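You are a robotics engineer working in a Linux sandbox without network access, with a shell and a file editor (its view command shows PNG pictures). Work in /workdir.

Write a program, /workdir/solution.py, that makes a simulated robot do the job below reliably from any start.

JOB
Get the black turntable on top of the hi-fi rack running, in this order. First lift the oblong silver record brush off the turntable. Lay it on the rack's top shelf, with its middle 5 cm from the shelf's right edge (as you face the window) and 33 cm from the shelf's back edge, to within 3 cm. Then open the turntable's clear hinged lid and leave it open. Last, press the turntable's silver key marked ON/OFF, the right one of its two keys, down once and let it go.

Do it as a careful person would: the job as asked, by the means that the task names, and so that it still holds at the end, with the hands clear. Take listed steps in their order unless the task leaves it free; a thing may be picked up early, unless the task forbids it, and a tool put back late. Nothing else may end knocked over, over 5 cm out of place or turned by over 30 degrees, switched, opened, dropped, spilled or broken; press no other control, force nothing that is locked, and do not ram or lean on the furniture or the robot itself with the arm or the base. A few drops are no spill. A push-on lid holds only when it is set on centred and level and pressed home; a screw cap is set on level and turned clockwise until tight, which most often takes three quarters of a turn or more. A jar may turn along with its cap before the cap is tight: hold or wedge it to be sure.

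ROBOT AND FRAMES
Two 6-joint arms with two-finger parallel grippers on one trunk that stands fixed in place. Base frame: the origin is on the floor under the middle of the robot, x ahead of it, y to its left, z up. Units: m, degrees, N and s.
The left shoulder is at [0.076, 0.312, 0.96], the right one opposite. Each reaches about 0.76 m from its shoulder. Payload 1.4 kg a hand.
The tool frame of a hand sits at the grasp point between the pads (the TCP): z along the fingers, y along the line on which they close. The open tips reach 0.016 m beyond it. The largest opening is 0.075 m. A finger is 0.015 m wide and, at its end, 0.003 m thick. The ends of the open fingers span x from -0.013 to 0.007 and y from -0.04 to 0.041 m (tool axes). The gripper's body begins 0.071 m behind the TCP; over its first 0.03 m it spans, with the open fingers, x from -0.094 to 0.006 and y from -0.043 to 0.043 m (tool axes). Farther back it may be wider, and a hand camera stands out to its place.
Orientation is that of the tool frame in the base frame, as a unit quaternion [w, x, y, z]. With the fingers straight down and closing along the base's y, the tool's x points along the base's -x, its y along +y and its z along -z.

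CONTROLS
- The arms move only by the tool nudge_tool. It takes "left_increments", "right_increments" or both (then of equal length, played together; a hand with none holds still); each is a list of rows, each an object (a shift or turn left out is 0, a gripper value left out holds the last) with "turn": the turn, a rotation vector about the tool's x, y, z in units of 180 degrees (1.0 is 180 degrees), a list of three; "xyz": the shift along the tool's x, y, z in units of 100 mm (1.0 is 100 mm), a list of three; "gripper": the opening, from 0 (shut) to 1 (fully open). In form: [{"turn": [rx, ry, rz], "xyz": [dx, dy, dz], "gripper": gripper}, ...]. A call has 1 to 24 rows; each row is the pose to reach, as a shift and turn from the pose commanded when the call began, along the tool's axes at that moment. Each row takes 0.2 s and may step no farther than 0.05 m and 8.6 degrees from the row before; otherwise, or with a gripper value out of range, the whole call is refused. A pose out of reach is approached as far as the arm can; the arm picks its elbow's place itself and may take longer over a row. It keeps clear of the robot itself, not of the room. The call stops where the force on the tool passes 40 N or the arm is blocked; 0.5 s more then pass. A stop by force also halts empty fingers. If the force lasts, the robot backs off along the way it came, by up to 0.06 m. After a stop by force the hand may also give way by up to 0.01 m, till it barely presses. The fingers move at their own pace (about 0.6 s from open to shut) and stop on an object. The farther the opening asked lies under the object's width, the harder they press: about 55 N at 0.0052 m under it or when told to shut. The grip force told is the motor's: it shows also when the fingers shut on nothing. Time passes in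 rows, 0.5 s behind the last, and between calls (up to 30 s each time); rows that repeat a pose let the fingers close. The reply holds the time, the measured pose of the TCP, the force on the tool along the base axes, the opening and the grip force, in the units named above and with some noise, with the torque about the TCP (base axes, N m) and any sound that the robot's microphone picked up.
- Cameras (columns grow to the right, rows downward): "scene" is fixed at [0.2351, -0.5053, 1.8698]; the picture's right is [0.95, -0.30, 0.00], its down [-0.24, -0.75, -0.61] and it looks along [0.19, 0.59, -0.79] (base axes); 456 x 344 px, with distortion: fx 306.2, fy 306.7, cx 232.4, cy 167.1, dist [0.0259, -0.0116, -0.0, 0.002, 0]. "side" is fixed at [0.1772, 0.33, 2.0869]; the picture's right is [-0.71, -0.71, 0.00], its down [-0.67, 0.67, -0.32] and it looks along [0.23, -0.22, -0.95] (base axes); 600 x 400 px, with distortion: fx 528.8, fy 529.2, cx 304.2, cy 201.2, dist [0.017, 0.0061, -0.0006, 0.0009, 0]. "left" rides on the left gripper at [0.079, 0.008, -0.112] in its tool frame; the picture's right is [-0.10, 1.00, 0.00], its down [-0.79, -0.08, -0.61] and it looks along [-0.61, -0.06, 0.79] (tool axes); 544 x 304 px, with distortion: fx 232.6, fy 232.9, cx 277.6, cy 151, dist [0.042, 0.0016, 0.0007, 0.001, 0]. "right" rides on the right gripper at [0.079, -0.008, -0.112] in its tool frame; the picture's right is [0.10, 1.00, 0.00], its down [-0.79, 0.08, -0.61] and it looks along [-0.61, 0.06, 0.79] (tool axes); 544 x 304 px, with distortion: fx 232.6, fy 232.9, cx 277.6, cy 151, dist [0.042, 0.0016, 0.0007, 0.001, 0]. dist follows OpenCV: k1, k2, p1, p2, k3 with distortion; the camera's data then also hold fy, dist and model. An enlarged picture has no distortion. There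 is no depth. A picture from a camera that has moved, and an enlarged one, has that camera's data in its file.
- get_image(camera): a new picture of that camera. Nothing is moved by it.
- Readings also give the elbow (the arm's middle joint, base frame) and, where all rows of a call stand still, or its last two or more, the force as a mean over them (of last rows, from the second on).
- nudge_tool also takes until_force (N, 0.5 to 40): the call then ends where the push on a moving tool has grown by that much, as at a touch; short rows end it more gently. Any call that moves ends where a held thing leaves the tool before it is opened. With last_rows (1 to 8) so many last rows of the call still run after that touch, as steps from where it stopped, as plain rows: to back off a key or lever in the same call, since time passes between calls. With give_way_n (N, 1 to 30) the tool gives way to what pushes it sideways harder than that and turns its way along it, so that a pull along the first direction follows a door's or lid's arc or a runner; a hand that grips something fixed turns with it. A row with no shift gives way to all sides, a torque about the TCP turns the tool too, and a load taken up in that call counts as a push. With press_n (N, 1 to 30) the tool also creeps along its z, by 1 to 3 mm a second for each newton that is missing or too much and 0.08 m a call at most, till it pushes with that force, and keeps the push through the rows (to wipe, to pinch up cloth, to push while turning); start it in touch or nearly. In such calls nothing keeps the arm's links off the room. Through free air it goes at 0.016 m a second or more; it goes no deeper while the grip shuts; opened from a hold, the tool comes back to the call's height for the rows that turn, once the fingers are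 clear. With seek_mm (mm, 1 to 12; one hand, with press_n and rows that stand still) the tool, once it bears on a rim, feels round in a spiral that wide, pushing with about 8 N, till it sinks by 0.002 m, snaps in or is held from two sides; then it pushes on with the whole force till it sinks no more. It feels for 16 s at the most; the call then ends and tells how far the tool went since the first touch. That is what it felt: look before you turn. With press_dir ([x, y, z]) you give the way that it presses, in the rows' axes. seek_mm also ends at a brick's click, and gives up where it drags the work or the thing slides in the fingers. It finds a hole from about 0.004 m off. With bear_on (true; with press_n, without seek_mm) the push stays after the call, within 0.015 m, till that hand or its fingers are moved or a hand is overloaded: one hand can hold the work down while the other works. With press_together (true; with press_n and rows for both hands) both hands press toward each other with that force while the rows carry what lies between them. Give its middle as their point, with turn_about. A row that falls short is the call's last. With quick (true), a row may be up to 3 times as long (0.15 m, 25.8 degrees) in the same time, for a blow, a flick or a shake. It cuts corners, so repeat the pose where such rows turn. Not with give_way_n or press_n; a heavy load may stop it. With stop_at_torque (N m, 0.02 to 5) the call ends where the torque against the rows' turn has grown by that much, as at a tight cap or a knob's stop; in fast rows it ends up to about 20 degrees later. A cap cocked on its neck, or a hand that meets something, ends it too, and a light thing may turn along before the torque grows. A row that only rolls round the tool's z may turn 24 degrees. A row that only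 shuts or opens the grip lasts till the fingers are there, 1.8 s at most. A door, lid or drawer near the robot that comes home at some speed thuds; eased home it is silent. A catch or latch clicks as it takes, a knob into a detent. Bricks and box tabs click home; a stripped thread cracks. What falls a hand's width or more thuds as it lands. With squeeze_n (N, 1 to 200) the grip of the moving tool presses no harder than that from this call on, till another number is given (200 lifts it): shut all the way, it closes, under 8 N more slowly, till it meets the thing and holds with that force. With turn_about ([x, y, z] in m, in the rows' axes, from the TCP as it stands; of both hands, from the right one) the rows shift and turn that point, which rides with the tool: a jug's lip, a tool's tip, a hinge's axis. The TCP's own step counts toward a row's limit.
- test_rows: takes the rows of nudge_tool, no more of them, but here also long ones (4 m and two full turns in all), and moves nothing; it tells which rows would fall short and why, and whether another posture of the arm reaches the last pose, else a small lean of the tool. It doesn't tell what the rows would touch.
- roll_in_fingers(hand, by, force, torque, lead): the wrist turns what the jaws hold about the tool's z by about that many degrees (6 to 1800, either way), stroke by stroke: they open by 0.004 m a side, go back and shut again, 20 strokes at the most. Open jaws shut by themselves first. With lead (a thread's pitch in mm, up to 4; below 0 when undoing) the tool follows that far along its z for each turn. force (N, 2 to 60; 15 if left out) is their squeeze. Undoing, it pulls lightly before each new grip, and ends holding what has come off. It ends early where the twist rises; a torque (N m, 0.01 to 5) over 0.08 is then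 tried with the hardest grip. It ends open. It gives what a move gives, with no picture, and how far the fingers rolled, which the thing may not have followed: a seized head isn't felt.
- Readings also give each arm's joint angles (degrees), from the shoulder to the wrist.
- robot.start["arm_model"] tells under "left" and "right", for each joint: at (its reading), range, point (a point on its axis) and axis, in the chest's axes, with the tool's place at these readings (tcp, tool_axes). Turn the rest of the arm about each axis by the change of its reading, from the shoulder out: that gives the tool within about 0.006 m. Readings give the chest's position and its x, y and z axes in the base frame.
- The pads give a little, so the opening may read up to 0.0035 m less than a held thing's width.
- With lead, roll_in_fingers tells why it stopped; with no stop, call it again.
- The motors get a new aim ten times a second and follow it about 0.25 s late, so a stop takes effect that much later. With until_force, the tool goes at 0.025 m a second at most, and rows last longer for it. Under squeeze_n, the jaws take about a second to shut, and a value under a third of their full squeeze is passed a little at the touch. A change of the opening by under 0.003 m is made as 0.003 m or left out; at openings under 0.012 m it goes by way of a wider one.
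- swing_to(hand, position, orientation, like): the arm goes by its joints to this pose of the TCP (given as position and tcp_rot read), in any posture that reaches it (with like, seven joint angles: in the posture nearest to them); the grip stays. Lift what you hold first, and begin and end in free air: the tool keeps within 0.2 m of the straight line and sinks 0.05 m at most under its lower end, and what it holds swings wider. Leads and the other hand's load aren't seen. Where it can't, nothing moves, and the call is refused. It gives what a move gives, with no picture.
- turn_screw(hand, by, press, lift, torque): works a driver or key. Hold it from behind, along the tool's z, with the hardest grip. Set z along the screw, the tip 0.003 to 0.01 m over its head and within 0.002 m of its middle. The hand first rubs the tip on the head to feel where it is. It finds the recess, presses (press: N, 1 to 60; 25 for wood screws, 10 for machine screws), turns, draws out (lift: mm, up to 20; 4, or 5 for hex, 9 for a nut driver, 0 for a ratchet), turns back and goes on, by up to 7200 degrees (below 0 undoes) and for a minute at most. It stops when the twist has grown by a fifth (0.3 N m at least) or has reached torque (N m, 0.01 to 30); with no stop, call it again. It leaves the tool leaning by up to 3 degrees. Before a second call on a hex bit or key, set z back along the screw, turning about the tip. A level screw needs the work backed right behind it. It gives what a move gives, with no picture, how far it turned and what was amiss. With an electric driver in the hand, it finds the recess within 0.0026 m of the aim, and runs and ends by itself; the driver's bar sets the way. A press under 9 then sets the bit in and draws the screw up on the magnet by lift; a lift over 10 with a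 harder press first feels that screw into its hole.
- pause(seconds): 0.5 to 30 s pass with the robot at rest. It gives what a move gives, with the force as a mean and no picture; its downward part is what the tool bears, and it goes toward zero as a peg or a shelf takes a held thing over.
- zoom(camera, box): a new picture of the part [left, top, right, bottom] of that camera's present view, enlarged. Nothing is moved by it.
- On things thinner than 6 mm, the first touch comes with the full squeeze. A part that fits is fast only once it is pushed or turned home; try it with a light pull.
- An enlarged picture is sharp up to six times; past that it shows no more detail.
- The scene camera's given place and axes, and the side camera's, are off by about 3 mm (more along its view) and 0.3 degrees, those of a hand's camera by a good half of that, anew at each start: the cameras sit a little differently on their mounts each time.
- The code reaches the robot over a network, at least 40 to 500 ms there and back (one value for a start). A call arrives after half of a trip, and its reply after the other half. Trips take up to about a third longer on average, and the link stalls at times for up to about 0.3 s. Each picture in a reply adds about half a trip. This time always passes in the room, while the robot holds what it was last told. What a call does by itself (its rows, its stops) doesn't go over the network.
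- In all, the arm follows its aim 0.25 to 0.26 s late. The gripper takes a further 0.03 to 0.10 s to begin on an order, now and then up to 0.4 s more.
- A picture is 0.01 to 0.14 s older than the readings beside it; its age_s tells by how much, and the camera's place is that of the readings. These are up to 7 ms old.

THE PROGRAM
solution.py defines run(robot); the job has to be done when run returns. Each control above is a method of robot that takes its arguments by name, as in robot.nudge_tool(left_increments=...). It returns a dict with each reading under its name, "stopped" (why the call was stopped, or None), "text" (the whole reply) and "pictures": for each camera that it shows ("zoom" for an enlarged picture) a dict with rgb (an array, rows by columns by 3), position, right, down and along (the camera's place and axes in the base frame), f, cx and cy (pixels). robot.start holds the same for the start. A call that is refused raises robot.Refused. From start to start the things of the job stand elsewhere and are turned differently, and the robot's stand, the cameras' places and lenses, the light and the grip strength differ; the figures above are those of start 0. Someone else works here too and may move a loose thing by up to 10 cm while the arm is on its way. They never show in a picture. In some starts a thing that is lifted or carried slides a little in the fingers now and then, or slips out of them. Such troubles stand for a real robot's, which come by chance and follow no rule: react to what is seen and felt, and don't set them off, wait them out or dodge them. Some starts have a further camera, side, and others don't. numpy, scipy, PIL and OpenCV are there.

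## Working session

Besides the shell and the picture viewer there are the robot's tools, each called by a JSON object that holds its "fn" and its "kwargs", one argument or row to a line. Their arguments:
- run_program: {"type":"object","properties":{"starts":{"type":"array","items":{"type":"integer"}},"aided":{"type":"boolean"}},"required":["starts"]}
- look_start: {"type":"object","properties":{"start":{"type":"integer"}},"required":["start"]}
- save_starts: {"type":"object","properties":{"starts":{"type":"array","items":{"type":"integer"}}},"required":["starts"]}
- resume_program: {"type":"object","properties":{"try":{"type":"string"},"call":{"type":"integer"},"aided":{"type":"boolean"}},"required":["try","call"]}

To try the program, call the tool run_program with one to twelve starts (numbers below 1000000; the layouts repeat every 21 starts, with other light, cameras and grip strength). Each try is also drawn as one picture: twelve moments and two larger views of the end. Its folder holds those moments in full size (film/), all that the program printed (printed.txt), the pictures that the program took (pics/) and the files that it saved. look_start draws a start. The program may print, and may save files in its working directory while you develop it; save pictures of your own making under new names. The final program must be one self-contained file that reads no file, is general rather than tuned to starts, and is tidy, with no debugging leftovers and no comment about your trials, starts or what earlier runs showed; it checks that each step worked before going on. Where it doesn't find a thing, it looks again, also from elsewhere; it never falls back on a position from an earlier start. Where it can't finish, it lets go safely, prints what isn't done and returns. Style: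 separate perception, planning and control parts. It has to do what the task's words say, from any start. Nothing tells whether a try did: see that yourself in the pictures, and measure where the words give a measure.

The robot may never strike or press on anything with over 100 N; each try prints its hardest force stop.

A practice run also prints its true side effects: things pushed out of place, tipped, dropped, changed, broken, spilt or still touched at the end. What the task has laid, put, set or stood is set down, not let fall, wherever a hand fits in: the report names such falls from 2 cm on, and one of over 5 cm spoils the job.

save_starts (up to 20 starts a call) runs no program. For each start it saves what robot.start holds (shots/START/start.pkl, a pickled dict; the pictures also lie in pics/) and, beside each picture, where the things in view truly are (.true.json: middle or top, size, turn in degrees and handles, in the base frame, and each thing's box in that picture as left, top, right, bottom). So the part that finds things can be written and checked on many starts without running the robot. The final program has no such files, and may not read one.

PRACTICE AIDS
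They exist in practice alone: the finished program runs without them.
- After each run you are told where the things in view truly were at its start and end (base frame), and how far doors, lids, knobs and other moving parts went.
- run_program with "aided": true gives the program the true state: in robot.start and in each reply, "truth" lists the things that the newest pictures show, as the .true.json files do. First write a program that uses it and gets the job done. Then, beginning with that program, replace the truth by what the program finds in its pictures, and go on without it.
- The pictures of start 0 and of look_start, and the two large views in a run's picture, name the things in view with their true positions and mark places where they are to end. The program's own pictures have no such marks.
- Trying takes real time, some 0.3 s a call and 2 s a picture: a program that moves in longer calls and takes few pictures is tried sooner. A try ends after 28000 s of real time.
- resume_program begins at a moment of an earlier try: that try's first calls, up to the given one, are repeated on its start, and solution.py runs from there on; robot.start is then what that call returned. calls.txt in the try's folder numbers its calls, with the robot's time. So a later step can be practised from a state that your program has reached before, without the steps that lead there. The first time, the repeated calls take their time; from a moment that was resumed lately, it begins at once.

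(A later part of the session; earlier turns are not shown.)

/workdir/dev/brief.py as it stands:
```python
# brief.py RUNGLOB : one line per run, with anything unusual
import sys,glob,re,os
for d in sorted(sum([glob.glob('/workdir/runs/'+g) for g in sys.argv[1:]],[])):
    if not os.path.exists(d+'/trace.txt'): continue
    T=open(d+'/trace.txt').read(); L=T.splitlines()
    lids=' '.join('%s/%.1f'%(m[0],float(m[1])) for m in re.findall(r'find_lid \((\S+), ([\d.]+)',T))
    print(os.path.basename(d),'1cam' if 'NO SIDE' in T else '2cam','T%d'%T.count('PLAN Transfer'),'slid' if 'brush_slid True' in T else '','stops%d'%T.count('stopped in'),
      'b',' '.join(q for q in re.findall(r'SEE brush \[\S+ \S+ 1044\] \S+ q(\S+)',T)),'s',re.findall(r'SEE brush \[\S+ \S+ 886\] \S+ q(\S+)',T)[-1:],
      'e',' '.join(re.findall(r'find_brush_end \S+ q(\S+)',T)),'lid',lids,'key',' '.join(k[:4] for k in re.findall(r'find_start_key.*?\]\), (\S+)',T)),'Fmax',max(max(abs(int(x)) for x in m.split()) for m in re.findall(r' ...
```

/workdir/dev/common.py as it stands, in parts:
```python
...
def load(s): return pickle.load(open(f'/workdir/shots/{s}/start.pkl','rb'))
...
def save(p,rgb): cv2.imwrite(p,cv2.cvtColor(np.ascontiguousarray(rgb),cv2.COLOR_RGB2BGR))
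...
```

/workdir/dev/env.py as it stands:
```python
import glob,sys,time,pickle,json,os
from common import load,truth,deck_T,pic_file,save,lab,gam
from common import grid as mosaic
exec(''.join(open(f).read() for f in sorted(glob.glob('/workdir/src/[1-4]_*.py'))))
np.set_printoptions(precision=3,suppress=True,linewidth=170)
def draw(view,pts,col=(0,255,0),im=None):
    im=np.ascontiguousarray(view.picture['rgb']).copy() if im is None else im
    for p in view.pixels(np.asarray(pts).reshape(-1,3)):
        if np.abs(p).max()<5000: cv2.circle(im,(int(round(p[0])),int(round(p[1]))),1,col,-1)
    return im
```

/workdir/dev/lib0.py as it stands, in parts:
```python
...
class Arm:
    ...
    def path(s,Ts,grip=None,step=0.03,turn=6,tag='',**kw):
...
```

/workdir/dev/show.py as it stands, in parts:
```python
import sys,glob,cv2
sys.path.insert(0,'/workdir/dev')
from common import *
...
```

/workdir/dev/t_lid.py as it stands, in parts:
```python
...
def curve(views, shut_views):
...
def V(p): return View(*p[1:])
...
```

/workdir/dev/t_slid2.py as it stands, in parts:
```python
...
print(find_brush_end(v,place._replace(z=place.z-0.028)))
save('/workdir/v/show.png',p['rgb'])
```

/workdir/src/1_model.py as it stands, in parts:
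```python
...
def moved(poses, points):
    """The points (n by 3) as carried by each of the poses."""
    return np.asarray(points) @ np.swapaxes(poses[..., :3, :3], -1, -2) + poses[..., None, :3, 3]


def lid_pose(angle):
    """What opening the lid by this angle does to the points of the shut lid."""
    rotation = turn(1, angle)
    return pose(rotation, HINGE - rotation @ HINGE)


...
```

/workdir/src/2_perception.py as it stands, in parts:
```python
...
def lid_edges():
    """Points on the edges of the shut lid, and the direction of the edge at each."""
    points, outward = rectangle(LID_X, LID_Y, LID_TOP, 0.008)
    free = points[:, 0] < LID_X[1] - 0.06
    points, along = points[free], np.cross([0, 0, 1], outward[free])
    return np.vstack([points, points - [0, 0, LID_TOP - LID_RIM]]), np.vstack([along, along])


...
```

{"fn": "run_program", "kwargs": {
  "starts": [2026,2024,3305,3200,3221,3242,3292,3263],
  "aided": true
}}

```text
start 2026: the program ran to its end; ended at 198 s after 121 calls; force stops 0; side effects: none; picture: runs/026_start2026/film.png
truly, at the start (base frame, m): carbon record brush middle [0.558, 0.074, 1.062], turned 0.0 degrees; turntable lid middle [0.621, 0.204, 1.028], turned to -0.0 degrees (shut 0.0, open 75.0); black turntable start key middle [0.465, 0.039, 0.98], slid to -0.0 (shut 0.0, open 0.002); brass weight middle [0.465, 0.386, 0.986], turned -90.0 degrees; fir cone middle [0.501, -0.528, 0.967], turned -96.0 degrees; stylus box lid middle [0.509, 0.487, 0.916], turned to -0.0 degrees (shut 0.0, open 105.0); stylus box middle [0.51, 0.487, 0.899], turned -90.0 degrees; red ornament middle [0.45, -0.049, 0.649], turned -90.0 degrees; disc player next key middle [0.448, 0.016, 0.701], slid to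 -0.0 (shut 0.0, open 0.002); right speaker grille middle [0.423, -0.599, 0.639], turned -102.0 degrees; black turntable speed key middle [0.465, 0.079, 0.98], slid to -0.0 (shut 0.0, open 0.002); disc player back key middle [0.448, 0.052, 0.701], slid to -0.0 (shut 0.0, open 0.002); disc player power key middle [0.448, 0.385, 0.675], slid to -0.0 (shut 0.0, open 0.002); right loudspeaker middle [0.541, -0.624, 0.638], turned -102.0 degrees; disc player stop key middle [0.448, 0.092, 0.701], slid to -0.0 (shut 0.0, open 0.002); black turntable cue lever middle [0.682, 0.024, 0.985], turned to -0.0 degrees (shut 0.0, open 50.0)
truly, at the end (base frame, m): carbon record brush middle [0.514, -0.095, 0.904], turned 27.0 degrees; turntable lid middle [0.806, 0.204, 1.188], turned to 72.7 degrees (shut 0.0, open 75.0); black turntable start key middle [0.465, 0.039, 0.98], slid to -0.0 (shut 0.0, open 0.002); fir cone middle [0.501, -0.528, 0.967], turned -96.0 degrees; fir cone middle [0.449, -0.655, 0.965], turned 76.0 degrees; brass weight middle [0.465, 0.386, 0.986], turned -90.0 degrees; stylus box lid middle [0.509, 0.487, 0.916], turned to -0.0 degrees (shut 0.0, open 105.0)
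truly, parts that move: turntable lid turns from 0 (shut) to 75 (open) degrees: -0 at the start, -0 to 72.7 on the way, 72.7 at the end; black turntable start key slides from 0 (shut) to 2 (open) mm: -0 at the start, -0 to 2 on the way, -0 at the end; stylus box lid turns from 0 (shut) to 105 (open) degrees: -0 at the start, -0 to -0 on the way, -0 at the end; disc player next key slides from 0 (shut) to 2 (open) mm: -0 at the start, -0 to -0 on the way, -0 at the end; black turntable speed key slides from 0 (shut) to 2 (open) mm: -0 at the start, -0 to -0 on the way, -0 at the end; disc player back key slides from 0 (shut) to 2 (open) mm: -0 at the start, -0 to -0 on the way, -0 at the end; disc player power key slides from 0 (shut) to 2 (open) mm: -0 at the start, -0 to -0 on the way, -0 at the end; disc player stop key slides from 0 (shut) to 2 (open) mm: -0 at the start, -0 to -0 on the way, -0 at the end
Done: the brush lies on the shelf, the lid is open and the turntable runs.

start 2024: the program ran to its end; ended at 195 s after 119 calls; force stops 0; side effects: none; picture: runs/026_start2024/film.png
truly, at the start (base frame, m): carbon record brush middle [0.554, -0.119, 1.062], turned -45.0 degrees; turntable lid middle [0.654, -0.154, 1.028], turned to -0.0 degrees (shut 0.0, open 75.0); black turntable start key middle [0.427, -0.16, 0.98], slid to -0.0 (shut 0.0, open 0.002); red ornament middle [0.354, -0.211, 0.649], turned -135.0 degrees; black turntable cue lever middle [0.57, -0.324, 0.985], turned to -0.0 degrees (shut 0.0, open 50.0); black turntable speed key middle [0.455, -0.132, 0.98], slid to -0.0 (shut 0.0, open 0.002); fir cone middle [0.051, -0.587, 0.967], turned -141.0 degrees; brass weight middle [0.672, 0.086, 0.986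], turned -135.0 degrees; black turntable arm tube middle [0.629, -0.341, 1.022], turned to -0.1 degrees (shut 0.0, open 14.0); black turntable tonearm middle [0.634, -0.346, 1.016], turned to -0.0 degrees (shut 0.0, open 51.0); fir cone middle [0.619, -0.004, 0.791], turned -131.0 degrees; disc player pause key middle [0.479, -0.083, 0.701], slid to -0.0 (shut 0.0, open 0.002); disc player open key middle [0.543, -0.02, 0.701], slid to -0.0 (shut 0.0, open 0.002); disc player play key middle [0.508, -0.055, 0.701], slid to -0.0 (shut 0.0, open 0.002); stylus box middle [0.776, 0.125, 0.899], turned -135.0 degrees; stylus box lid middle [0.775, 0.126, 0.916], turned to -0.0 degrees (shut 0.0, open 105.0)
truly, at the end (base frame, m): carbon record brush middle [0.38, -0.293, 0.904], turned -19.0 degrees; turntable lid middle [0.785, -0.284, 1.187], turned to 72.6 degrees (shut 0.0, open 75.0); black turntable start key middle [0.427, -0.16, 0.98], slid to -0.0 (shut 0.0, open 0.002); fir cone middle [0.051, -0.587, 0.967], turned -141.0 degrees; fir cone middle [-0.075, -0.639, 0.965], turned 31.0 degrees; black turntable cue lever middle [0.57, -0.324, 0.985], turned to -0.0 degrees (shut 0.0, open 50.0); black turntable arm tube middle [0.629, -0.341, 1.022], turned to -0.1 degrees (shut 0.0, open 14.0); brass weight middle [0.672, 0.086, 0.986], turned -135.0 degrees; black turntable speed key middle [0.455, -0.132, 0.98], slid to -0.0 (shut 0.0, open 0.002); black turntable tonearm middle [0.634, -0.346, 1.016], turned to 0.0 degrees (shut 0.0, open 51.0)
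truly, parts that move: turntable lid turns from 0 (shut) to 75 (open) degrees: -0 at the start, -0 to 72.6 on the way, 72.6 at the end; black turntable start key slides from 0 (shut) to 2 (open) mm: -0 at the start, -0 to 2 on the way, -0 at the end; black turntable cue lever turns from 0 (shut) to 50 (open) degrees: -0 at the start, -0 to -0 on the way, -0 at the end; black turntable speed key slides from 0 (shut) to 2 (open) mm: -0 at the start, -0 to -0 on the way, -0 at the end; black turntable arm tube turns from 0 (shut) to 14 (open) degrees: -0.1 at the start, -0.1 to -0.1 on the way, -0.1 at the end; black turntable tonearm turns from 0 (shut) to 51 (open) degrees: -0 at the start, -0 to -0 on the way, 0 at the end; disc player pause key slides from 0 (shut) to 2 (open) mm: -0 at the start, -0 to -0 on the way, -0 at the end; disc player open key slides from 0 (shut) to 2 (open) mm: -0 at the start, -0 to -0 on the way, -0 at the end
Done: the brush lies on the shelf, the lid is open and the turntable runs.

start 3305: the program ran to its end; ended at 222 s after 121 calls; force stops 0; side effects: none; picture: runs/026_start3305/film.png
truly, at the start (base frame, m): carbon record brush middle [0.554, -0.119, 1.062], turned -45.0 degrees; turntable lid middle [0.654, -0.154, 1.028], turned to -0.0 degrees (shut 0.0, open 75.0); black turntable start key middle [0.427, -0.16, 0.98], slid to -0.0 (shut 0.0, open 0.002); red ornament middle [0.354, -0.211, 0.649], turned -135.0 degrees; black turntable cue lever middle [0.57, -0.324, 0.985], turned to -0.0 degrees (shut 0.0, open 50.0); black turntable speed key middle [0.455, -0.132, 0.98], slid to -0.0 (shut 0.0, open 0.002); fir cone middle [0.051, -0.587, 0.967], turned -141.0 degrees; disc player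 stop key middle [0.453, -0.11, 0.701], slid to -0.0 (shut 0.0, open 0.002); brass weight middle [0.672, 0.086, 0.986], turned -135.0 degrees; black turntable arm tube middle [0.629, -0.341, 1.022], turned to -0.1 degrees (shut 0.0, open 14.0); black turntable tonearm middle [0.634, -0.346, 1.016], turned to -0.0 degrees (shut 0.0, open 51.0); fir cone middle [0.619, -0.004, 0.791], turned -131.0 degrees; disc player pause key middle [0.479, -0.083, 0.701], slid to -0.0 (shut 0.0, open 0.002); disc player open key middle [0.543, -0.02, 0.701], slid to -0.0 (shut 0.0, open 0.002); disc player play key middle [0.508, -0.055, 0.701], slid to -0.0 (shut 0.0, open 0.002); stylus box middle [0.776, 0.125, 0.899], turned -135.0 degrees
truly, at the end (base frame, m): carbon record brush middle [0.375, -0.288, 0.904], turned -18.0 degrees; turntable lid middle [0.784, -0.283, 1.187], turned to 72.3 degrees (shut 0.0, open 75.0); black turntable start key middle [0.427, -0.16, 0.98], slid to -0.0 (shut 0.0, open 0.002); fir cone middle [0.051, -0.587, 0.967], turned -141.0 degrees; fir cone middle [-0.075, -0.639, 0.965], turned 31.0 degrees; black turntable cue lever middle [0.57, -0.324, 0.985], turned to -0.0 degrees (shut 0.0, open 50.0); brass weight middle [0.672, 0.086, 0.986], turned -135.0 degrees; black turntable arm tube middle [0.629, -0.341, 1.022], turned to -0.1 degrees (shut 0.0, open 14.0); black turntable speed key middle [0.455, -0.132, 0.98], slid to -0.0 (shut 0.0, open 0.002); black turntable tonearm middle [0.634, -0.346, 1.016], turned to 0.0 degrees (shut 0.0, open 51.0)
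truly, parts that move: turntable lid turns from 0 (shut) to 75 (open) degrees: -0 at the start, -0 to 72.3 on the way, 72.3 at the end; black turntable start key slides from 0 (shut) to 2 (open) mm: -0 at the start, -0 to 2 on the way, -0 at the end; black turntable cue lever turns from 0 (shut) to 50 (open) degrees: -0 at the start, -0 to -0 on the way, -0 at the end; black turntable speed key slides from 0 (shut) to 2 (open) mm: -0 at the start, -0 to -0 on the way, -0 at the end; disc player stop key slides from 0 (shut) to 2 (open) mm: -0 at the start, -0 to -0 on the way, -0 at the end; black turntable arm tube turns from 0 (shut) to 14 (open) degrees: -0.1 at the start, -0.1 to -0.1 on the way, -0.1 at the end; black turntable tonearm turns from 0 (shut) to 51 (open) degrees: -0 at the start, -0 to -0 on the way, 0 at the end; disc player pause key slides from 0 (shut) to 2 (open) mm: -0 at the start, -0 to -0 on the way, -0 at the end
Done: the brush lies on the shelf, the lid is open and the turntable runs.

start 3200: the program ran to its end; ended at 195 s after 124 calls; force stops 0; side effects: none; picture: runs/026_start3200/film.png
truly, at the start (base frame, m): carbon record brush middle [0.554, -0.119, 1.062], turned -45.0 degrees; turntable lid middle [0.654, -0.154, 1.028], turned to -0.0 degrees (shut 0.0, open 75.0); black turntable start key middle [0.427, -0.16, 0.98], slid to -0.0 (shut 0.0, open 0.002); red ornament middle [0.354, -0.211, 0.649], turned -135.0 degrees; black turntable cue lever middle [0.57, -0.324, 0.985], turned to -0.0 degrees (shut 0.0, open 50.0); black turntable speed key middle [0.455, -0.132, 0.98], slid to -0.0 (shut 0.0, open 0.002); fir cone middle [0.051, -0.587, 0.967], turned -141.0 degrees; brass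 weight middle [0.672, 0.086, 0.986], turned -135.0 degrees; black turntable arm tube middle [0.629, -0.341, 1.022], turned to -0.1 degrees (shut 0.0, open 14.0); black turntable tonearm middle [0.634, -0.346, 1.016], turned to -0.0 degrees (shut 0.0, open 51.0); fir cone middle [0.619, -0.004, 0.791], turned -131.0 degrees; disc player pause key middle [0.479, -0.083, 0.701], slid to -0.0 (shut 0.0, open 0.002); disc player open key middle [0.543, -0.02, 0.701], slid to -0.0 (shut 0.0, open 0.002); disc player play key middle [0.508, -0.055, 0.701], slid to -0.0 (shut 0.0, open 0.002); stylus box middle [0.776, 0.125, 0.899], turned -135.0 degrees; stylus box lid middle [0.775, 0.126, 0.916], turned to -0.0 degrees (shut 0.0, open 105.0)
truly, at the end (base frame, m): carbon record brush middle [0.382, -0.285, 0.904], turned -19.0 degrees; turntable lid middle [0.791, -0.29, 1.188], turned to 75.0 degrees (shut 0.0, open 75.0); black turntable start key middle [0.427, -0.16, 0.98], slid to -0.0 (shut 0.0, open 0.002); fir cone middle [0.051, -0.587, 0.967], turned -141.0 degrees; fir cone middle [-0.075, -0.639, 0.965], turned 31.0 degrees; black turntable cue lever middle [0.57, -0.324, 0.985], turned to -0.0 degrees (shut 0.0, open 50.0); black turntable arm tube middle [0.629, -0.341, 1.022], turned to -0.1 degrees (shut 0.0, open 14.0); black turntable speed key middle [0.455, -0.132, 0.98], slid to -0.0 (shut 0.0, open 0.002); black turntable tonearm middle [0.634, -0.346, 1.016], turned to 0.0 degrees (shut 0.0, open 51.0); brass weight middle [0.672, 0.086, 0.986], turned -135.0 degrees
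truly, parts that move: turntable lid turns from 0 (shut) to 75 (open) degrees: -0 at the start, -0 to 75 on the way, 75 at the end; black turntable start key slides from 0 (shut) to 2 (open) mm: -0 at the start, -0 to 2 on the way, -0 at the end; black turntable cue lever turns from 0 (shut) to 50 (open) degrees: -0 at the start, -0 to -0 on the way, -0 at the end; black turntable speed key slides from 0 (shut) to 2 (open) mm: -0 at the start, -0 to -0 on the way, -0 at the end; black turntable arm tube turns from 0 (shut) to 14 (open) degrees: -0.1 at the start, -0.1 to -0.1 on the way, -0.1 at the end; black turntable tonearm turns from 0 (shut) to 51 (open) degrees: -0 at the start, -0 to -0 on the way, 0 at the end; disc player pause key slides from 0 (shut) to 2 (open) mm: -0 at the start, -0 to -0 on the way, -0 at the end; disc player open key slides from 0 (shut) to 2 (open) mm: -0 at the start, -0 to -0 on the way, -0 at the end
Done: the brush lies on the shelf, the lid is open and the turntable runs.

start 3221: the program ran to its end; ended at 174 s after 125 calls; force stops 0; side effects: none; picture: runs/026_start3221/film.png
truly, at the start (base frame, m): carbon record brush middle [0.554, -0.119, 1.062], turned -45.0 degrees; turntable lid middle [0.654, -0.154, 1.028], turned to -0.0 degrees (shut 0.0, open 75.0); black turntable start key middle [0.427, -0.16, 0.98], slid to -0.0 (shut 0.0, open 0.002); red ornament middle [0.354, -0.211, 0.649], turned -135.0 degrees; black turntable cue lever middle [0.57, -0.324, 0.985], turned to -0.0 degrees (shut 0.0, open 50.0); black turntable speed key middle [0.455, -0.132, 0.98], slid to -0.0 (shut 0.0, open 0.002); fir cone middle [0.051, -0.587, 0.967], turned -141.0 degrees; brass weight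 middle [0.672, 0.086, 0.986], turned -135.0 degrees; black turntable arm tube middle [0.629, -0.341, 1.022], turned to -0.1 degrees (shut 0.0, open 14.0); black turntable tonearm middle [0.634, -0.346, 1.016], turned to -0.0 degrees (shut 0.0, open 51.0); fir cone middle [0.619, -0.004, 0.791], turned -131.0 degrees; disc player pause key middle [0.479, -0.083, 0.701], slid to -0.0 (shut 0.0, open 0.002); disc player open key middle [0.543, -0.02, 0.701], slid to -0.0 (shut 0.0, open 0.002); disc player play key middle [0.508, -0.055, 0.701], slid to -0.0 (shut 0.0, open 0.002); stylus box middle [0.776, 0.125, 0.899], turned -135.0 degrees; stylus box lid middle [0.775, 0.126, 0.916], turned to -0.0 degrees (shut 0.0, open 105.0)
truly, at the end (base frame, m): carbon record brush middle [0.385, -0.285, 0.904], turned -19.0 degrees; turntable lid middle [0.779, -0.278, 1.187], turned to 70.3 degrees (shut 0.0, open 75.0); black turntable start key middle [0.427, -0.16, 0.98], slid to -0.0 (shut 0.0, open 0.002); fir cone middle [0.051, -0.587, 0.967], turned -141.0 degrees; fir cone middle [-0.075, -0.639, 0.965], turned 31.0 degrees; black turntable cue lever middle [0.57, -0.324, 0.985], turned to -0.0 degrees (shut 0.0, open 50.0); brass weight middle [0.672, 0.086, 0.986], turned -135.0 degrees; black turntable arm tube middle [0.629, -0.341, 1.022], turned to -0.1 degrees (shut 0.0, open 14.0); black turntable speed key middle [0.455, -0.132, 0.98], slid to -0.0 (shut 0.0, open 0.002); black turntable tonearm middle [0.634, -0.346, 1.016], turned to 0.0 degrees (shut 0.0, open 51.0)
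truly, parts that move: turntable lid turns from 0 (shut) to 75 (open) degrees: -0 at the start, -0 to 70.3 on the way, 70.3 at the end; black turntable start key slides from 0 (shut) to 2 (open) mm: -0 at the start, -0 to 2 on the way, -0 at the end; black turntable cue lever turns from 0 (shut) to 50 (open) degrees: -0 at the start, -0 to -0 on the way, -0 at the end; black turntable speed key slides from 0 (shut) to 2 (open) mm: -0 at the start, -0 to -0 on the way, -0 at the end; black turntable arm tube turns from 0 (shut) to 14 (open) degrees: -0.1 at the start, -0.1 to -0.1 on the way, -0.1 at the end; black turntable tonearm turns from 0 (shut) to 51 (open) degrees: -0 at the start, -0 to -0 on the way, 0 at the end; disc player pause key slides from 0 (shut) to 2 (open) mm: -0 at the start, -0 to -0 on the way, -0 at the end; disc player open key slides from 0 (shut) to 2 (open) mm: -0 at the start, -0 to -0 on the way, -0 at the end
Done: the brush lies on the shelf, the lid is open and the turntable runs.

start 3242: the program ran to its end; ended at 187 s after 127 calls; force stops 0; side effects: none; picture: runs/026_start3242/film.png
truly, at the start (base frame, m): carbon record brush middle [0.554, -0.119, 1.062], turned -45.0 degrees; turntable lid middle [0.654, -0.154, 1.028], turned to -0.0 degrees (shut 0.0, open 75.0); black turntable start key middle [0.427, -0.16, 0.98], slid to -0.0 (shut 0.0, open 0.002); red ornament middle [0.354, -0.211, 0.649], turned -135.0 degrees; black turntable cue lever middle [0.57, -0.324, 0.985], turned to -0.0 degrees (shut 0.0, open 50.0); black turntable speed key middle [0.455, -0.132, 0.98], slid to -0.0 (shut 0.0, open 0.002); fir cone middle [0.051, -0.587, 0.967], turned -141.0 degrees; brass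 weight middle [0.672, 0.086, 0.986], turned -135.0 degrees; black turntable arm tube middle [0.629, -0.341, 1.022], turned to -0.1 degrees (shut 0.0, open 14.0); black turntable tonearm middle [0.634, -0.346, 1.016], turned to -0.0 degrees (shut 0.0, open 51.0); fir cone middle [0.619, -0.004, 0.791], turned -131.0 degrees; disc player pause key middle [0.479, -0.083, 0.701], slid to -0.0 (shut 0.0, open 0.002); disc player open key middle [0.543, -0.02, 0.701], slid to -0.0 (shut 0.0, open 0.002); disc player play key middle [0.508, -0.055, 0.701], slid to -0.0 (shut 0.0, open 0.002); stylus box middle [0.776, 0.125, 0.899], turned -135.0 degrees; stylus box lid middle [0.775, 0.126, 0.916], turned to -0.0 degrees (shut 0.0, open 105.0)
truly, at the end (base frame, m): carbon record brush middle [0.387, -0.301, 0.904], turned -20.0 degrees; turntable lid middle [0.784, -0.284, 1.187], turned to 72.4 degrees (shut 0.0, open 75.0); black turntable start key middle [0.427, -0.16, 0.98], slid to -0.0 (shut 0.0, open 0.002); fir cone middle [0.051, -0.587, 0.967], turned -141.0 degrees; black turntable cue lever middle [0.57, -0.324, 0.985], turned to -0.0 degrees (shut 0.0, open 50.0); black turntable arm tube middle [0.629, -0.341, 1.022], turned to -0.1 degrees (shut 0.0, open 14.0); brass weight middle [0.672, 0.086, 0.986], turned -135.0 degrees; black turntable speed key middle [0.455, -0.132, 0.98], slid to -0.0 (shut 0.0, open 0.002); black turntable tonearm middle [0.634, -0.346, 1.016], turned to 0.0 degrees (shut 0.0, open 51.0)
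truly, parts that move: turntable lid turns from 0 (shut) to 75 (open) degrees: -0 at the start, -0 to 72.4 on the way, 72.4 at the end; black turntable start key slides from 0 (shut) to 2 (open) mm: -0 at the start, -0 to 2 on the way, -0 at the end; black turntable cue lever turns from 0 (shut) to 50 (open) degrees: -0 at the start, -0 to -0 on the way, -0 at the end; black turntable speed key slides from 0 (shut) to 2 (open) mm: -0 at the start, -0 to -0 on the way, -0 at the end; black turntable arm tube turns from 0 (shut) to 14 (open) degrees: -0.1 at the start, -0.1 to -0.1 on the way, -0.1 at the end; black turntable tonearm turns from 0 (shut) to 51 (open) degrees: -0 at the start, -0 to -0 on the way, 0 at the end; disc player pause key slides from 0 (shut) to 2 (open) mm: -0 at the start, -0 to -0 on the way, -0 at the end; disc player open key slides from 0 (shut) to 2 (open) mm: -0 at the start, -0 to -0 on the way, -0 at the end
Done: the brush lies on the shelf, the lid is open and the turntable runs.

start 3292: the program ran to its end; ended at 254 s after 152 calls; force stops 0; side effects: none; picture: runs/026_start3292/film.png
truly, at the start (base frame, m): carbon record brush middle [0.541, -0.115, 1.062], turned -45.0 degrees; turntable lid middle [0.654, -0.154, 1.028], turned to -0.0 degrees (shut 0.0, open 75.0); black turntable start key middle [0.427, -0.16, 0.98], slid to -0.0 (shut 0.0, open 0.002); red ornament middle [0.354, -0.211, 0.649], turned -135.0 degrees; black turntable cue lever middle [0.57, -0.324, 0.985], turned to -0.0 degrees (shut 0.0, open 50.0); black turntable speed key middle [0.455, -0.132, 0.98], slid to -0.0 (shut 0.0, open 0.002); fir cone middle [0.051, -0.587, 0.967], turned -141.0 degrees; disc player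 stop key middle [0.453, -0.11, 0.701], slid to -0.0 (shut 0.0, open 0.002); black turntable arm tube middle [0.629, -0.341, 1.022], turned to -0.1 degrees (shut 0.0, open 14.0); brass weight middle [0.672, 0.086, 0.986], turned -135.0 degrees; black turntable tonearm middle [0.634, -0.346, 1.016], turned to -0.0 degrees (shut 0.0, open 51.0); fir cone middle [0.619, -0.004, 0.791], turned -131.0 degrees; disc player pause key middle [0.479, -0.083, 0.701], slid to -0.0 (shut 0.0, open 0.002); disc player open key middle [0.543, -0.02, 0.701], slid to -0.0 (shut 0.0, open 0.002); disc player play key middle [0.508, -0.055, 0.701], slid to -0.0 (shut 0.0, open 0.002); stylus box lid middle [0.775, 0.126, 0.916], turned to -0.0 degrees (shut 0.0, open 105.0)
truly, at the end (base frame, m): carbon record brush middle [0.377, -0.293, 0.904], turned -19.0 degrees; turntable lid middle [0.79, -0.29, 1.188], turned to 74.8 degrees (shut 0.0, open 75.0); black turntable start key middle [0.427, -0.16, 0.98], slid to -0.0 (shut 0.0, open 0.002); fir cone middle [-0.075, -0.639, 0.965], turned 31.0 degrees; fir cone middle [0.051, -0.587, 0.967], turned -141.0 degrees; right speaker grille middle [-0.053, -0.581, 0.639], turned -147.0 degrees; brass weight middle [0.672, 0.086, 0.986], turned -135.0 degrees; right loudspeaker middle [0.012, -0.682, 0.638], turned -147.0 degrees
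truly, parts that move: turntable lid turns from 0 (shut) to 75 (open) degrees: -0 at the start, -0 to 74.8 on the way, 74.8 at the end; black turntable start key slides from 0 (shut) to 2 (open) mm: -0 at the start, -0 to 2 on the way, -0 at the end; black turntable cue lever turns from 0 (shut) to 50 (open) degrees: -0 at the start, -0 to -0 on the way, -0 at the end; black turntable speed key slides from 0 (shut) to 2 (open) mm: -0 at the start, -0 to -0 on the way, -0 at the end; disc player stop key slides from 0 (shut) to 2 (open) mm: -0 at the start, -0 to -0 on the way, -0 at the end; black turntable arm tube turns from 0 (shut) to 14 (open) degrees: -0.1 at the start, -0.1 to -0.1 on the way, -0.1 at the end; black turntable tonearm turns from 0 (shut) to 51 (open) degrees: -0 at the start, -0 to -0 on the way, 0 at the end; disc player pause key slides from 0 (shut) to 2 (open) mm: -0 at the start, -0 to -0 on the way, -0 at the end
the brush has slid in the fingers
Done: the brush lies on the shelf, the lid is open and the turntable runs.

start 3263: the program ran to its end; ended at 338 s after 230 calls; force stops 0; side effects: none; picture: runs/026_start3263/film.png
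truly, at the start (base frame, m): carbon record brush middle [0.554, -0.119, 1.062], turned -45.0 degrees; turntable lid middle [0.654, -0.154, 1.028], turned to -0.0 degrees (shut 0.0, open 75.0); black turntable start key middle [0.427, -0.16, 0.98], slid to -0.0 (shut 0.0, open 0.002); red ornament middle [0.354, -0.211, 0.649], turned -135.0 degrees; black turntable cue lever middle [0.57, -0.324, 0.985], turned to -0.0 degrees (shut 0.0, open 50.0); black turntable speed key middle [0.455, -0.132, 0.98], slid to -0.0 (shut 0.0, open 0.002); fir cone middle [0.051, -0.587, 0.967], turned -141.0 degrees; brass weight middle [0.672, 0.086, 0.986], turned -135.0 degrees; black turntable arm tube middle [0.629, -0.341, 1.022], turned to -0.1 degrees (shut 0.0, open 14.0); black turntable tonearm middle [0.634, -0.346, 1.016], turned to -0.0 degrees (shut 0.0, open 51.0); fir cone middle [0.619, -0.004, 0.791], turned -131.0 degrees; disc player pause key middle [0.479, -0.083, 0.701], slid to -0.0 (shut 0.0, open 0.002); disc player open key middle [0.543, -0.02, 0.701], slid to -0.0 (shut 0.0, open 0.002); disc player play key middle [0.508, -0.055, 0.701], slid to -0.0 (shut 0.0, open 0.002); stylus box middle [0.776, 0.125, 0.899], turned -135.0 degrees; stylus box lid middle [0.775, 0.126, 0.916], turned to -0.0 degrees (shut 0.0, open 105.0)
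truly, at the end (base frame, m): carbon record brush middle [0.383, -0.288, 0.904], turned -19.0 degrees; turntable lid middle [0.782, -0.281, 1.187], turned to 71.4 degrees (shut 0.0, open 75.0); black turntable start key middle [0.427, -0.16, 0.98], slid to -0.0 (shut 0.0, open 0.002); fir cone middle [0.051, -0.587, 0.967], turned -141.0 degrees; black turntable cue lever middle [0.57, -0.324, 0.985], turned to -0.0 degrees (shut 0.0, open 50.0); black turntable arm tube middle [0.629, -0.341, 1.022], turned to -0.1 degrees (shut 0.0, open 14.0); black turntable speed key middle [0.455, -0.132, 0.98], slid to -0.0 (shut 0.0, open 0.002); brass weight middle [0.672, 0.086, 0.986], turned -135.0 degrees; black turntable tonearm middle [0.634, -0.346, 1.016], turned to 0.0 degrees (shut 0.0, open 51.0)
truly, parts that move: turntable lid turns from 0 (shut) to 75 (open) degrees: -0 at the start, -0 to 71.4 on the way, 71.4 at the end; black turntable start key slides from 0 (shut) to 2 (open) mm: -0 at the start, -0 to 2 on the way, -0 at the end; black turntable cue lever turns from 0 (shut) to 50 (open) degrees: -0 at the start, -0 to -0 on the way, -0 at the end; black turntable speed key slides from 0 (shut) to 2 (open) mm: -0 at the start, -0 to -0 on the way, -0 at the end; black turntable arm tube turns from 0 (shut) to 14 (open) degrees: -0.1 at the start, -0.1 to -0.1 on the way, -0.1 at the end; black turntable tonearm turns from 0 (shut) to 51 (open) degrees: -0 at the start, -0 to -0 on the way, 0 at the end; disc player pause key slides from 0 (shut) to 2 (open) mm: -0 at the start, -0 to -0 on the way, -0 at the end; disc player open key slides from 0 (shut) to 2 (open) mm: -0 at the start, -0 to -0 on the way, -0 at the end
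the lid's front was not felt
the lid's front was not felt
the lid's front was not felt
the lid's front was not felt
Done: the brush lies on the shelf, the lid is open and the turntable runs.
```

```bash
cd /workdir; python dev/brief.py '026*' | cut -c1-260; grep -n -E "PLAN Stroke|find_lid|rub_li|touch_" runs/026_start3263/trace.txt | cut -c1-150 | awk '/touch_/{n++; if(n%5)next} {print}' | head -50
```

```text
026_start2024 1cam T1  stops0 b 0.50 0.50 s ['0.59'] e 1.54 1.50 1.45 1.54 lid 21.5/0.2 62.0/0.2 72.0/0.2 key 1.22 1.22 Fmax 26  [0 5] 0.63 goal [-115 -343]  | b[-114 -342 904][26 0] lid 72.6
026_start2026 1cam T1  stops0 b 0.77 0.79 s ['0.82'] e 1.47 1.51 1.55 1.68 lid 25.5/0.2 58.5/0.2 72.0/0.2 key 0.98 1.09 Fmax 27  [-11 -15] -0.12 goal [-118 -343]  | b[-126 -349 904][27 0] lid 72.7
026_start3200 1cam T2  stops0 b 0.51 0.53 0.52 0.53 s ['0.56'] e 1.12 1.25 1.35 1.34 1.39 lid 23.0/0.2 63.5/0.2 75.5/0.2 key 1.18 1.13 Fmax 24  [15 11] -0.38 goal [-116 -343]  | b[-119 -335 904][26 0] lid 75.0
026_start3221 1cam T1  stops0 b 0.52 0.50 s ['0.64'] e 1.37 1.46 1.45 1.38 lid 21.0/0.2 62.5/0.2 70.0/0.2 key 1.20 1.18 Fmax 27  [-8 3] -0.12 goal [-109 -343]  | b[-116 -333 904][26 0] lid 70.3
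026_start3242 1cam T2  stops0 b 0.52 0.52 0.53 0.50 s ['0.70'] e 1.13 1.20 1.44 1.57 1.36 lid 22.0/0.2 61.0/0.2 72.0/0.2 key 1.22 1.18 Fmax 25  [1 5] 0.00 goal [-109 -343]  | b[-104 -343 904][25 0] lid 72.4
026_start3263 1cam T1  stops0 b 0.56 0.58 s ['0.59'] e 1.50 1.61 1.58 1.40 lid 10.5/0.2 10.5/0.2 10.5/0.2 10.5/0.2 10.5/0.2 25.5/0.2 62.0/0.2 71.0/0.2 key 1.24 1.23 Fmax 25  [-2 1] -0.38 goal [-110 -341]  | b[-116 -336 904][26 0] lid 71.4
026_start3292 1cam T3 slid stops0 b 0.72 0.76 0.62 0.54 0.57 s ['0.79'] e 1.35 1.47 1.38 1.34 0.81 1.54 1.60 1.64 1.36 lid 22.0/0.2 63.0/0.2 75.0/0.2 key 1.21 1.21 Fmax 24  [2 4] 0.12 goal [-111 -346]  | b[-116 -344 904][26 0] lid 74.8
026_start3305 1cam T1  stops0 b 0.48 0.47 s ['0.58'] e 1.40 1.46 1.47 1.46 lid 22.0/0.2 61.5/0.2 72.0/0.2 key 1.20 1.20 Fmax 25  [0 -2] 0.00 goal [-119 -344]  | b[-121 -342 904][27 0] lid 72.3
36: 35  52.4 PLAN Stroke(side='left', tool_point=array([0.007, 0.   , 0.016]), lid_point=array([-0.205, -0.06 ,  1.005]), yaw=0, pitch=90, first=0, la
42: 41  63.1 l touch_ [-223 -59 1014] p90 lag [-3 1 2] F [6 0 -1] [-4 3 1] op0  | b[-116 -336 904][26 0] lid -0.0  
67: 66  89.7 l rub_li [-214 -60 1163] p90 lag [4 -0 -1] F [-5 -0 0] [4 -4 1] op0  | b[-116 -336 904][26 0] lid 21.0  
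69: 68  93.5   SEE find_lid (10.5, 0.1994483798157935)  | b[-116 -336 904][26 0] lid 21.0
70: 68  93.5 PLAN Stroke(side='left', tool_point=array([0.007, 0.   , 0.016]), lid_point=array([-0.205, -0.06 ,  1.005]), yaw=0, pitch=90, first=0, la
72: 70  99.4 l touch_ [-224 -59 1082] p89 lag [-2 1 -2] F [4 0 -0] [-3 2 -1] op0  | b[-116 -336 904][26 0] lid 21.0  
77: 75 104.4 l touch_ [-210 -60 1080] p90 lag [-4 0 -1] F [6 0 -1] [-4 3 -1] op0  | b[-116 -336 904][26 0] lid 21.0  
82: 80 109.3 l touch_ [-195 -59 1079] p90 lag [-4 1 0] F [6 0 -1] [-3 2 -1] op0  | b[-116 -336 904][26 0] lid 21.0  
87: 85 114.2 l touch_ [-180 -60 1078] p90 lag [-3 0 2] F [5 0 -1] [-4 3 -2] op0  | b[-116 -336 904][26 0] lid 21.0  
90: 88 118.1 l rub_li [-240 -59 1093] p90 lag [3 1 -1] F [-6 -0 1] [3 -4 0] op0  | b[-116 -336 904][26 0] lid 21.0  
92: 90 121.9   SEE find_lid (10.5, 0.20005535050934437)  | b[-116 -336 904][26 0] lid 21.0
93: 90 121.9 PLAN Stroke(side='left', tool_point=array([0.007, 0.   , 0.016]), lid_point=array([-0.205, -0.06 ,  1.005]), yaw=0, pitch=90, first=0, la
98: 95 130.7 l touch_ [-216 -59 1082] p90 lag [-3 1 -1] F [5 0 -1] [-3 3 -0] op0  | b[-116 -336 904][26 0] lid 21.0  
103:100 135.6 l touch_ [-202 -58 1079] p90 lag [-4 2 -1] F [6 0 -1] [-3 3 -0] op0  | b[-116 -336 904][26 0] lid 21.0  
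108:105 140.6 l touch_ [-187 -60 1080] p90 lag [-4 0 3] F [8 0 -1] [-2 4 -1] op0  | b[-116 -336 904][26 0] lid 21.0  
113:110 146.5 l rub_li [-241 -59 1095] p90 lag [2 1 1] F [-3 -0 0] [3 -3 -0] op0  | b[-116 -336 904][26 0] lid 21.0  
115:112 150.3   SEE find_lid (10.5, 0.19926898432712928)  | b[-116 -336 904][26 0] lid 21.0
116:112 150.3 PLAN Stroke(side='left', tool_point=array([0.007, 0.   , 0.016]), lid_point=array([-0.205, -0.06 ,  1.005]), yaw=0, pitch=90, first=0, l
119:115 157.2 l touch_ [-223 -59 1083] p89 lag [-5 1 -1] F [7 0 -1] [-3 3 -2] op0  | b[-116 -336 904][26 0] lid 21.0  
124:120 162.2 l touch_ [-209 -59 1081] p90 lag [-5 1 -0] F [8 0 -1] [-4 3 -1] op0  | b[-116 -336 904][26 0] lid 21.0  
129:125 167.1 l touch_ [-194 -59 1080] p90 lag [-5 1 2] F [9 0 -1] [-4 2 -0] op0  | b[-116 -336 904][26 0] lid 21.0  
134:130 172.1 l touch_ [-178 -58 1079] p90 lag [-4 2 4] F [8 0 -1] [-4 3 -0] op0  | b[-116 -336 904][26 0] lid 21.0  
136:132 175.0 l rub_li [-242 -59 1096] p90 lag [1 1 2] F [-2 -0 0] [4 -4 1] op0  | b[-116 -336 904][26 0] lid 21.0  
138:134 178.8   SEE find_lid (10.5, 0.1995053908404182)  | b[-116 -336 904][26 0] lid 21.0
139:134 178.8 PLAN Stroke(side='left', tool_point=array([0.007, 0.   , 0.016]), lid_point=array([-0.205, -0.06 ,  1.005]), yaw=0, pitch=90, first=0, l
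145:140 188.6 l touch_ [-215 -60 1082] p90 lag [-5 0 -0] F [9 0 -1] [-4 4 -1] op0  | b[-116 -336 904][26 0] lid 21.0  
150:145 193.5 l touch_ [-200 -59 1081] p90 lag [-6 1 2] F [9 0 -1] [-3 2 -1] op0  | b[-116 -336 904][26 0] lid 21.0  
155:150 198.4 l touch_ [-185 -59 1080] p90 lag [-5 1 3] F [9 0 -1] [-5 2 -1] op0  | b[-116 -336 904][26 0] lid 21.0  
159:154 203.3 l rub_li [-243 -59 1095] p90 lag [1 1 1] F [-1 -0 0] [4 -3 0] op0  | b[-116 -336 904][26 0] lid 21.0  
161:156 207.1   SEE find_lid (10.5, 0.199410950903799)  | b[-116 -336 904][26 0] lid 21.0
162:156 207.1 PLAN Stroke(side='left', tool_point=array([0.007, 0.   , 0.016]), lid_point=array([-0.205, -0.06 ,  1.005]), yaw=0, pitch=90, first=0, l
166:160 214.9 l touch_ [-222 -58 1083] p90 lag [-7 2 -0] F [10 0 -1] [-4 3 -0] op0  | b[-116 -336 904][26 0] lid 21.0  
171:165 219.9 l touch_ [-207 -59 1081] p90 lag [-7 1 0] F [11 0 -1] [-4 4 -1] op0  | b[-116 -336 904][26 0] lid 21.0  
183:177 235.4 l rub_li [-256 -59 1014] p89 lag [-1 1 -3] F [0 -0 0] [4 -4 0] op0  | b[-116 -336 904][26 0] lid 25.7  
185:179 239.4   SEE find_lid (25.5, 0.20537784906822865)  | b[-116 -336 904][26 0] lid 25.7
186:179 239.4 PLAN Stroke(side='right', tool_point=array([-0.042,  0.   , -0.019]), lid_point=array([-0.205, -0.13 ,  0.967]), yaw=15, pitch=90, first
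205:199 276.1   SEE find_lid (62.0, 0.1942605557649032)  | b[-116 -336 904][26 0] lid 61.6
206:199 276.1 PLAN Stroke(side='right', tool_point=array([0.007, 0.   , 0.016]), lid_point=array([-0.028, -0.14 ,  1.041]), yaw=0, pitch=115, first=62
218:213 309.9   SEE find_lid (71.0, 0.1915138279466324)  | b[-116 -336 904][26 0] lid 71.4
```

```bash
cd /workdir/dev && cat > /tmp/c.py <<'EOF'
import sys; sys.path.insert(0,'/workdir/dev')
src=open('/workdir/dev/t_lid.py').read(); exec(src[:src.index('rows=[]')])
L=pickle.load(open('/workdir/runs/026_start3263/log.pkl','rb')); e=[e for e in L if e[0]=='find_lid'][0]
v,s=V(e[2][0][0]),V(e[2][1][0]); a,c=curve([v],[s]); print(v.eye); print(' '.join('%.1f:%.0f'%(x,y*1000) for x,y in zip(a[:50],c[:50])))
P=lid_edges()[0][::3]
im=draw(v,moved(lid_pose(10.5),P),(255,0,0)); im=draw(v,moved(lid_pose(21),P),(0,255,0),im)
save('/workdir/v/show.png',cv2.resize(mosaic([s.picture['rgb'],v.picture['rgb'],im],3),None,fx=1.3,fy=1.3))
EOF
python /tmp/c.py
```

```text
[0.287 0.249 1.973]
8.0:137 8.5:134 9.0:144 9.5:168 10.0:188 10.5:199 11.0:198 11.5:186 12.0:186 12.5:192 13.0:186 13.5:185 14.0:176 14.5:170 15.0:181 15.5:181 16.0:177 16.5:174 17.0:177 17.5:186 18.0:187 18.5:190 19.0:191 19.5:191 20.0:188 20.5:185 21.0:191 21.5:196 22.0:193 22.5:193 23.0:191 23.5:190 24.0:181 24.5:180 25.0:182 25.5:185 26.0:187 26.5:186 27.0:183 27.5:184 28.0:184 28.5:188 29.0:185 29.5:182 30.0:180 30.5:174 31.0:174 31.5:174 32.0:167 32.5:162
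```

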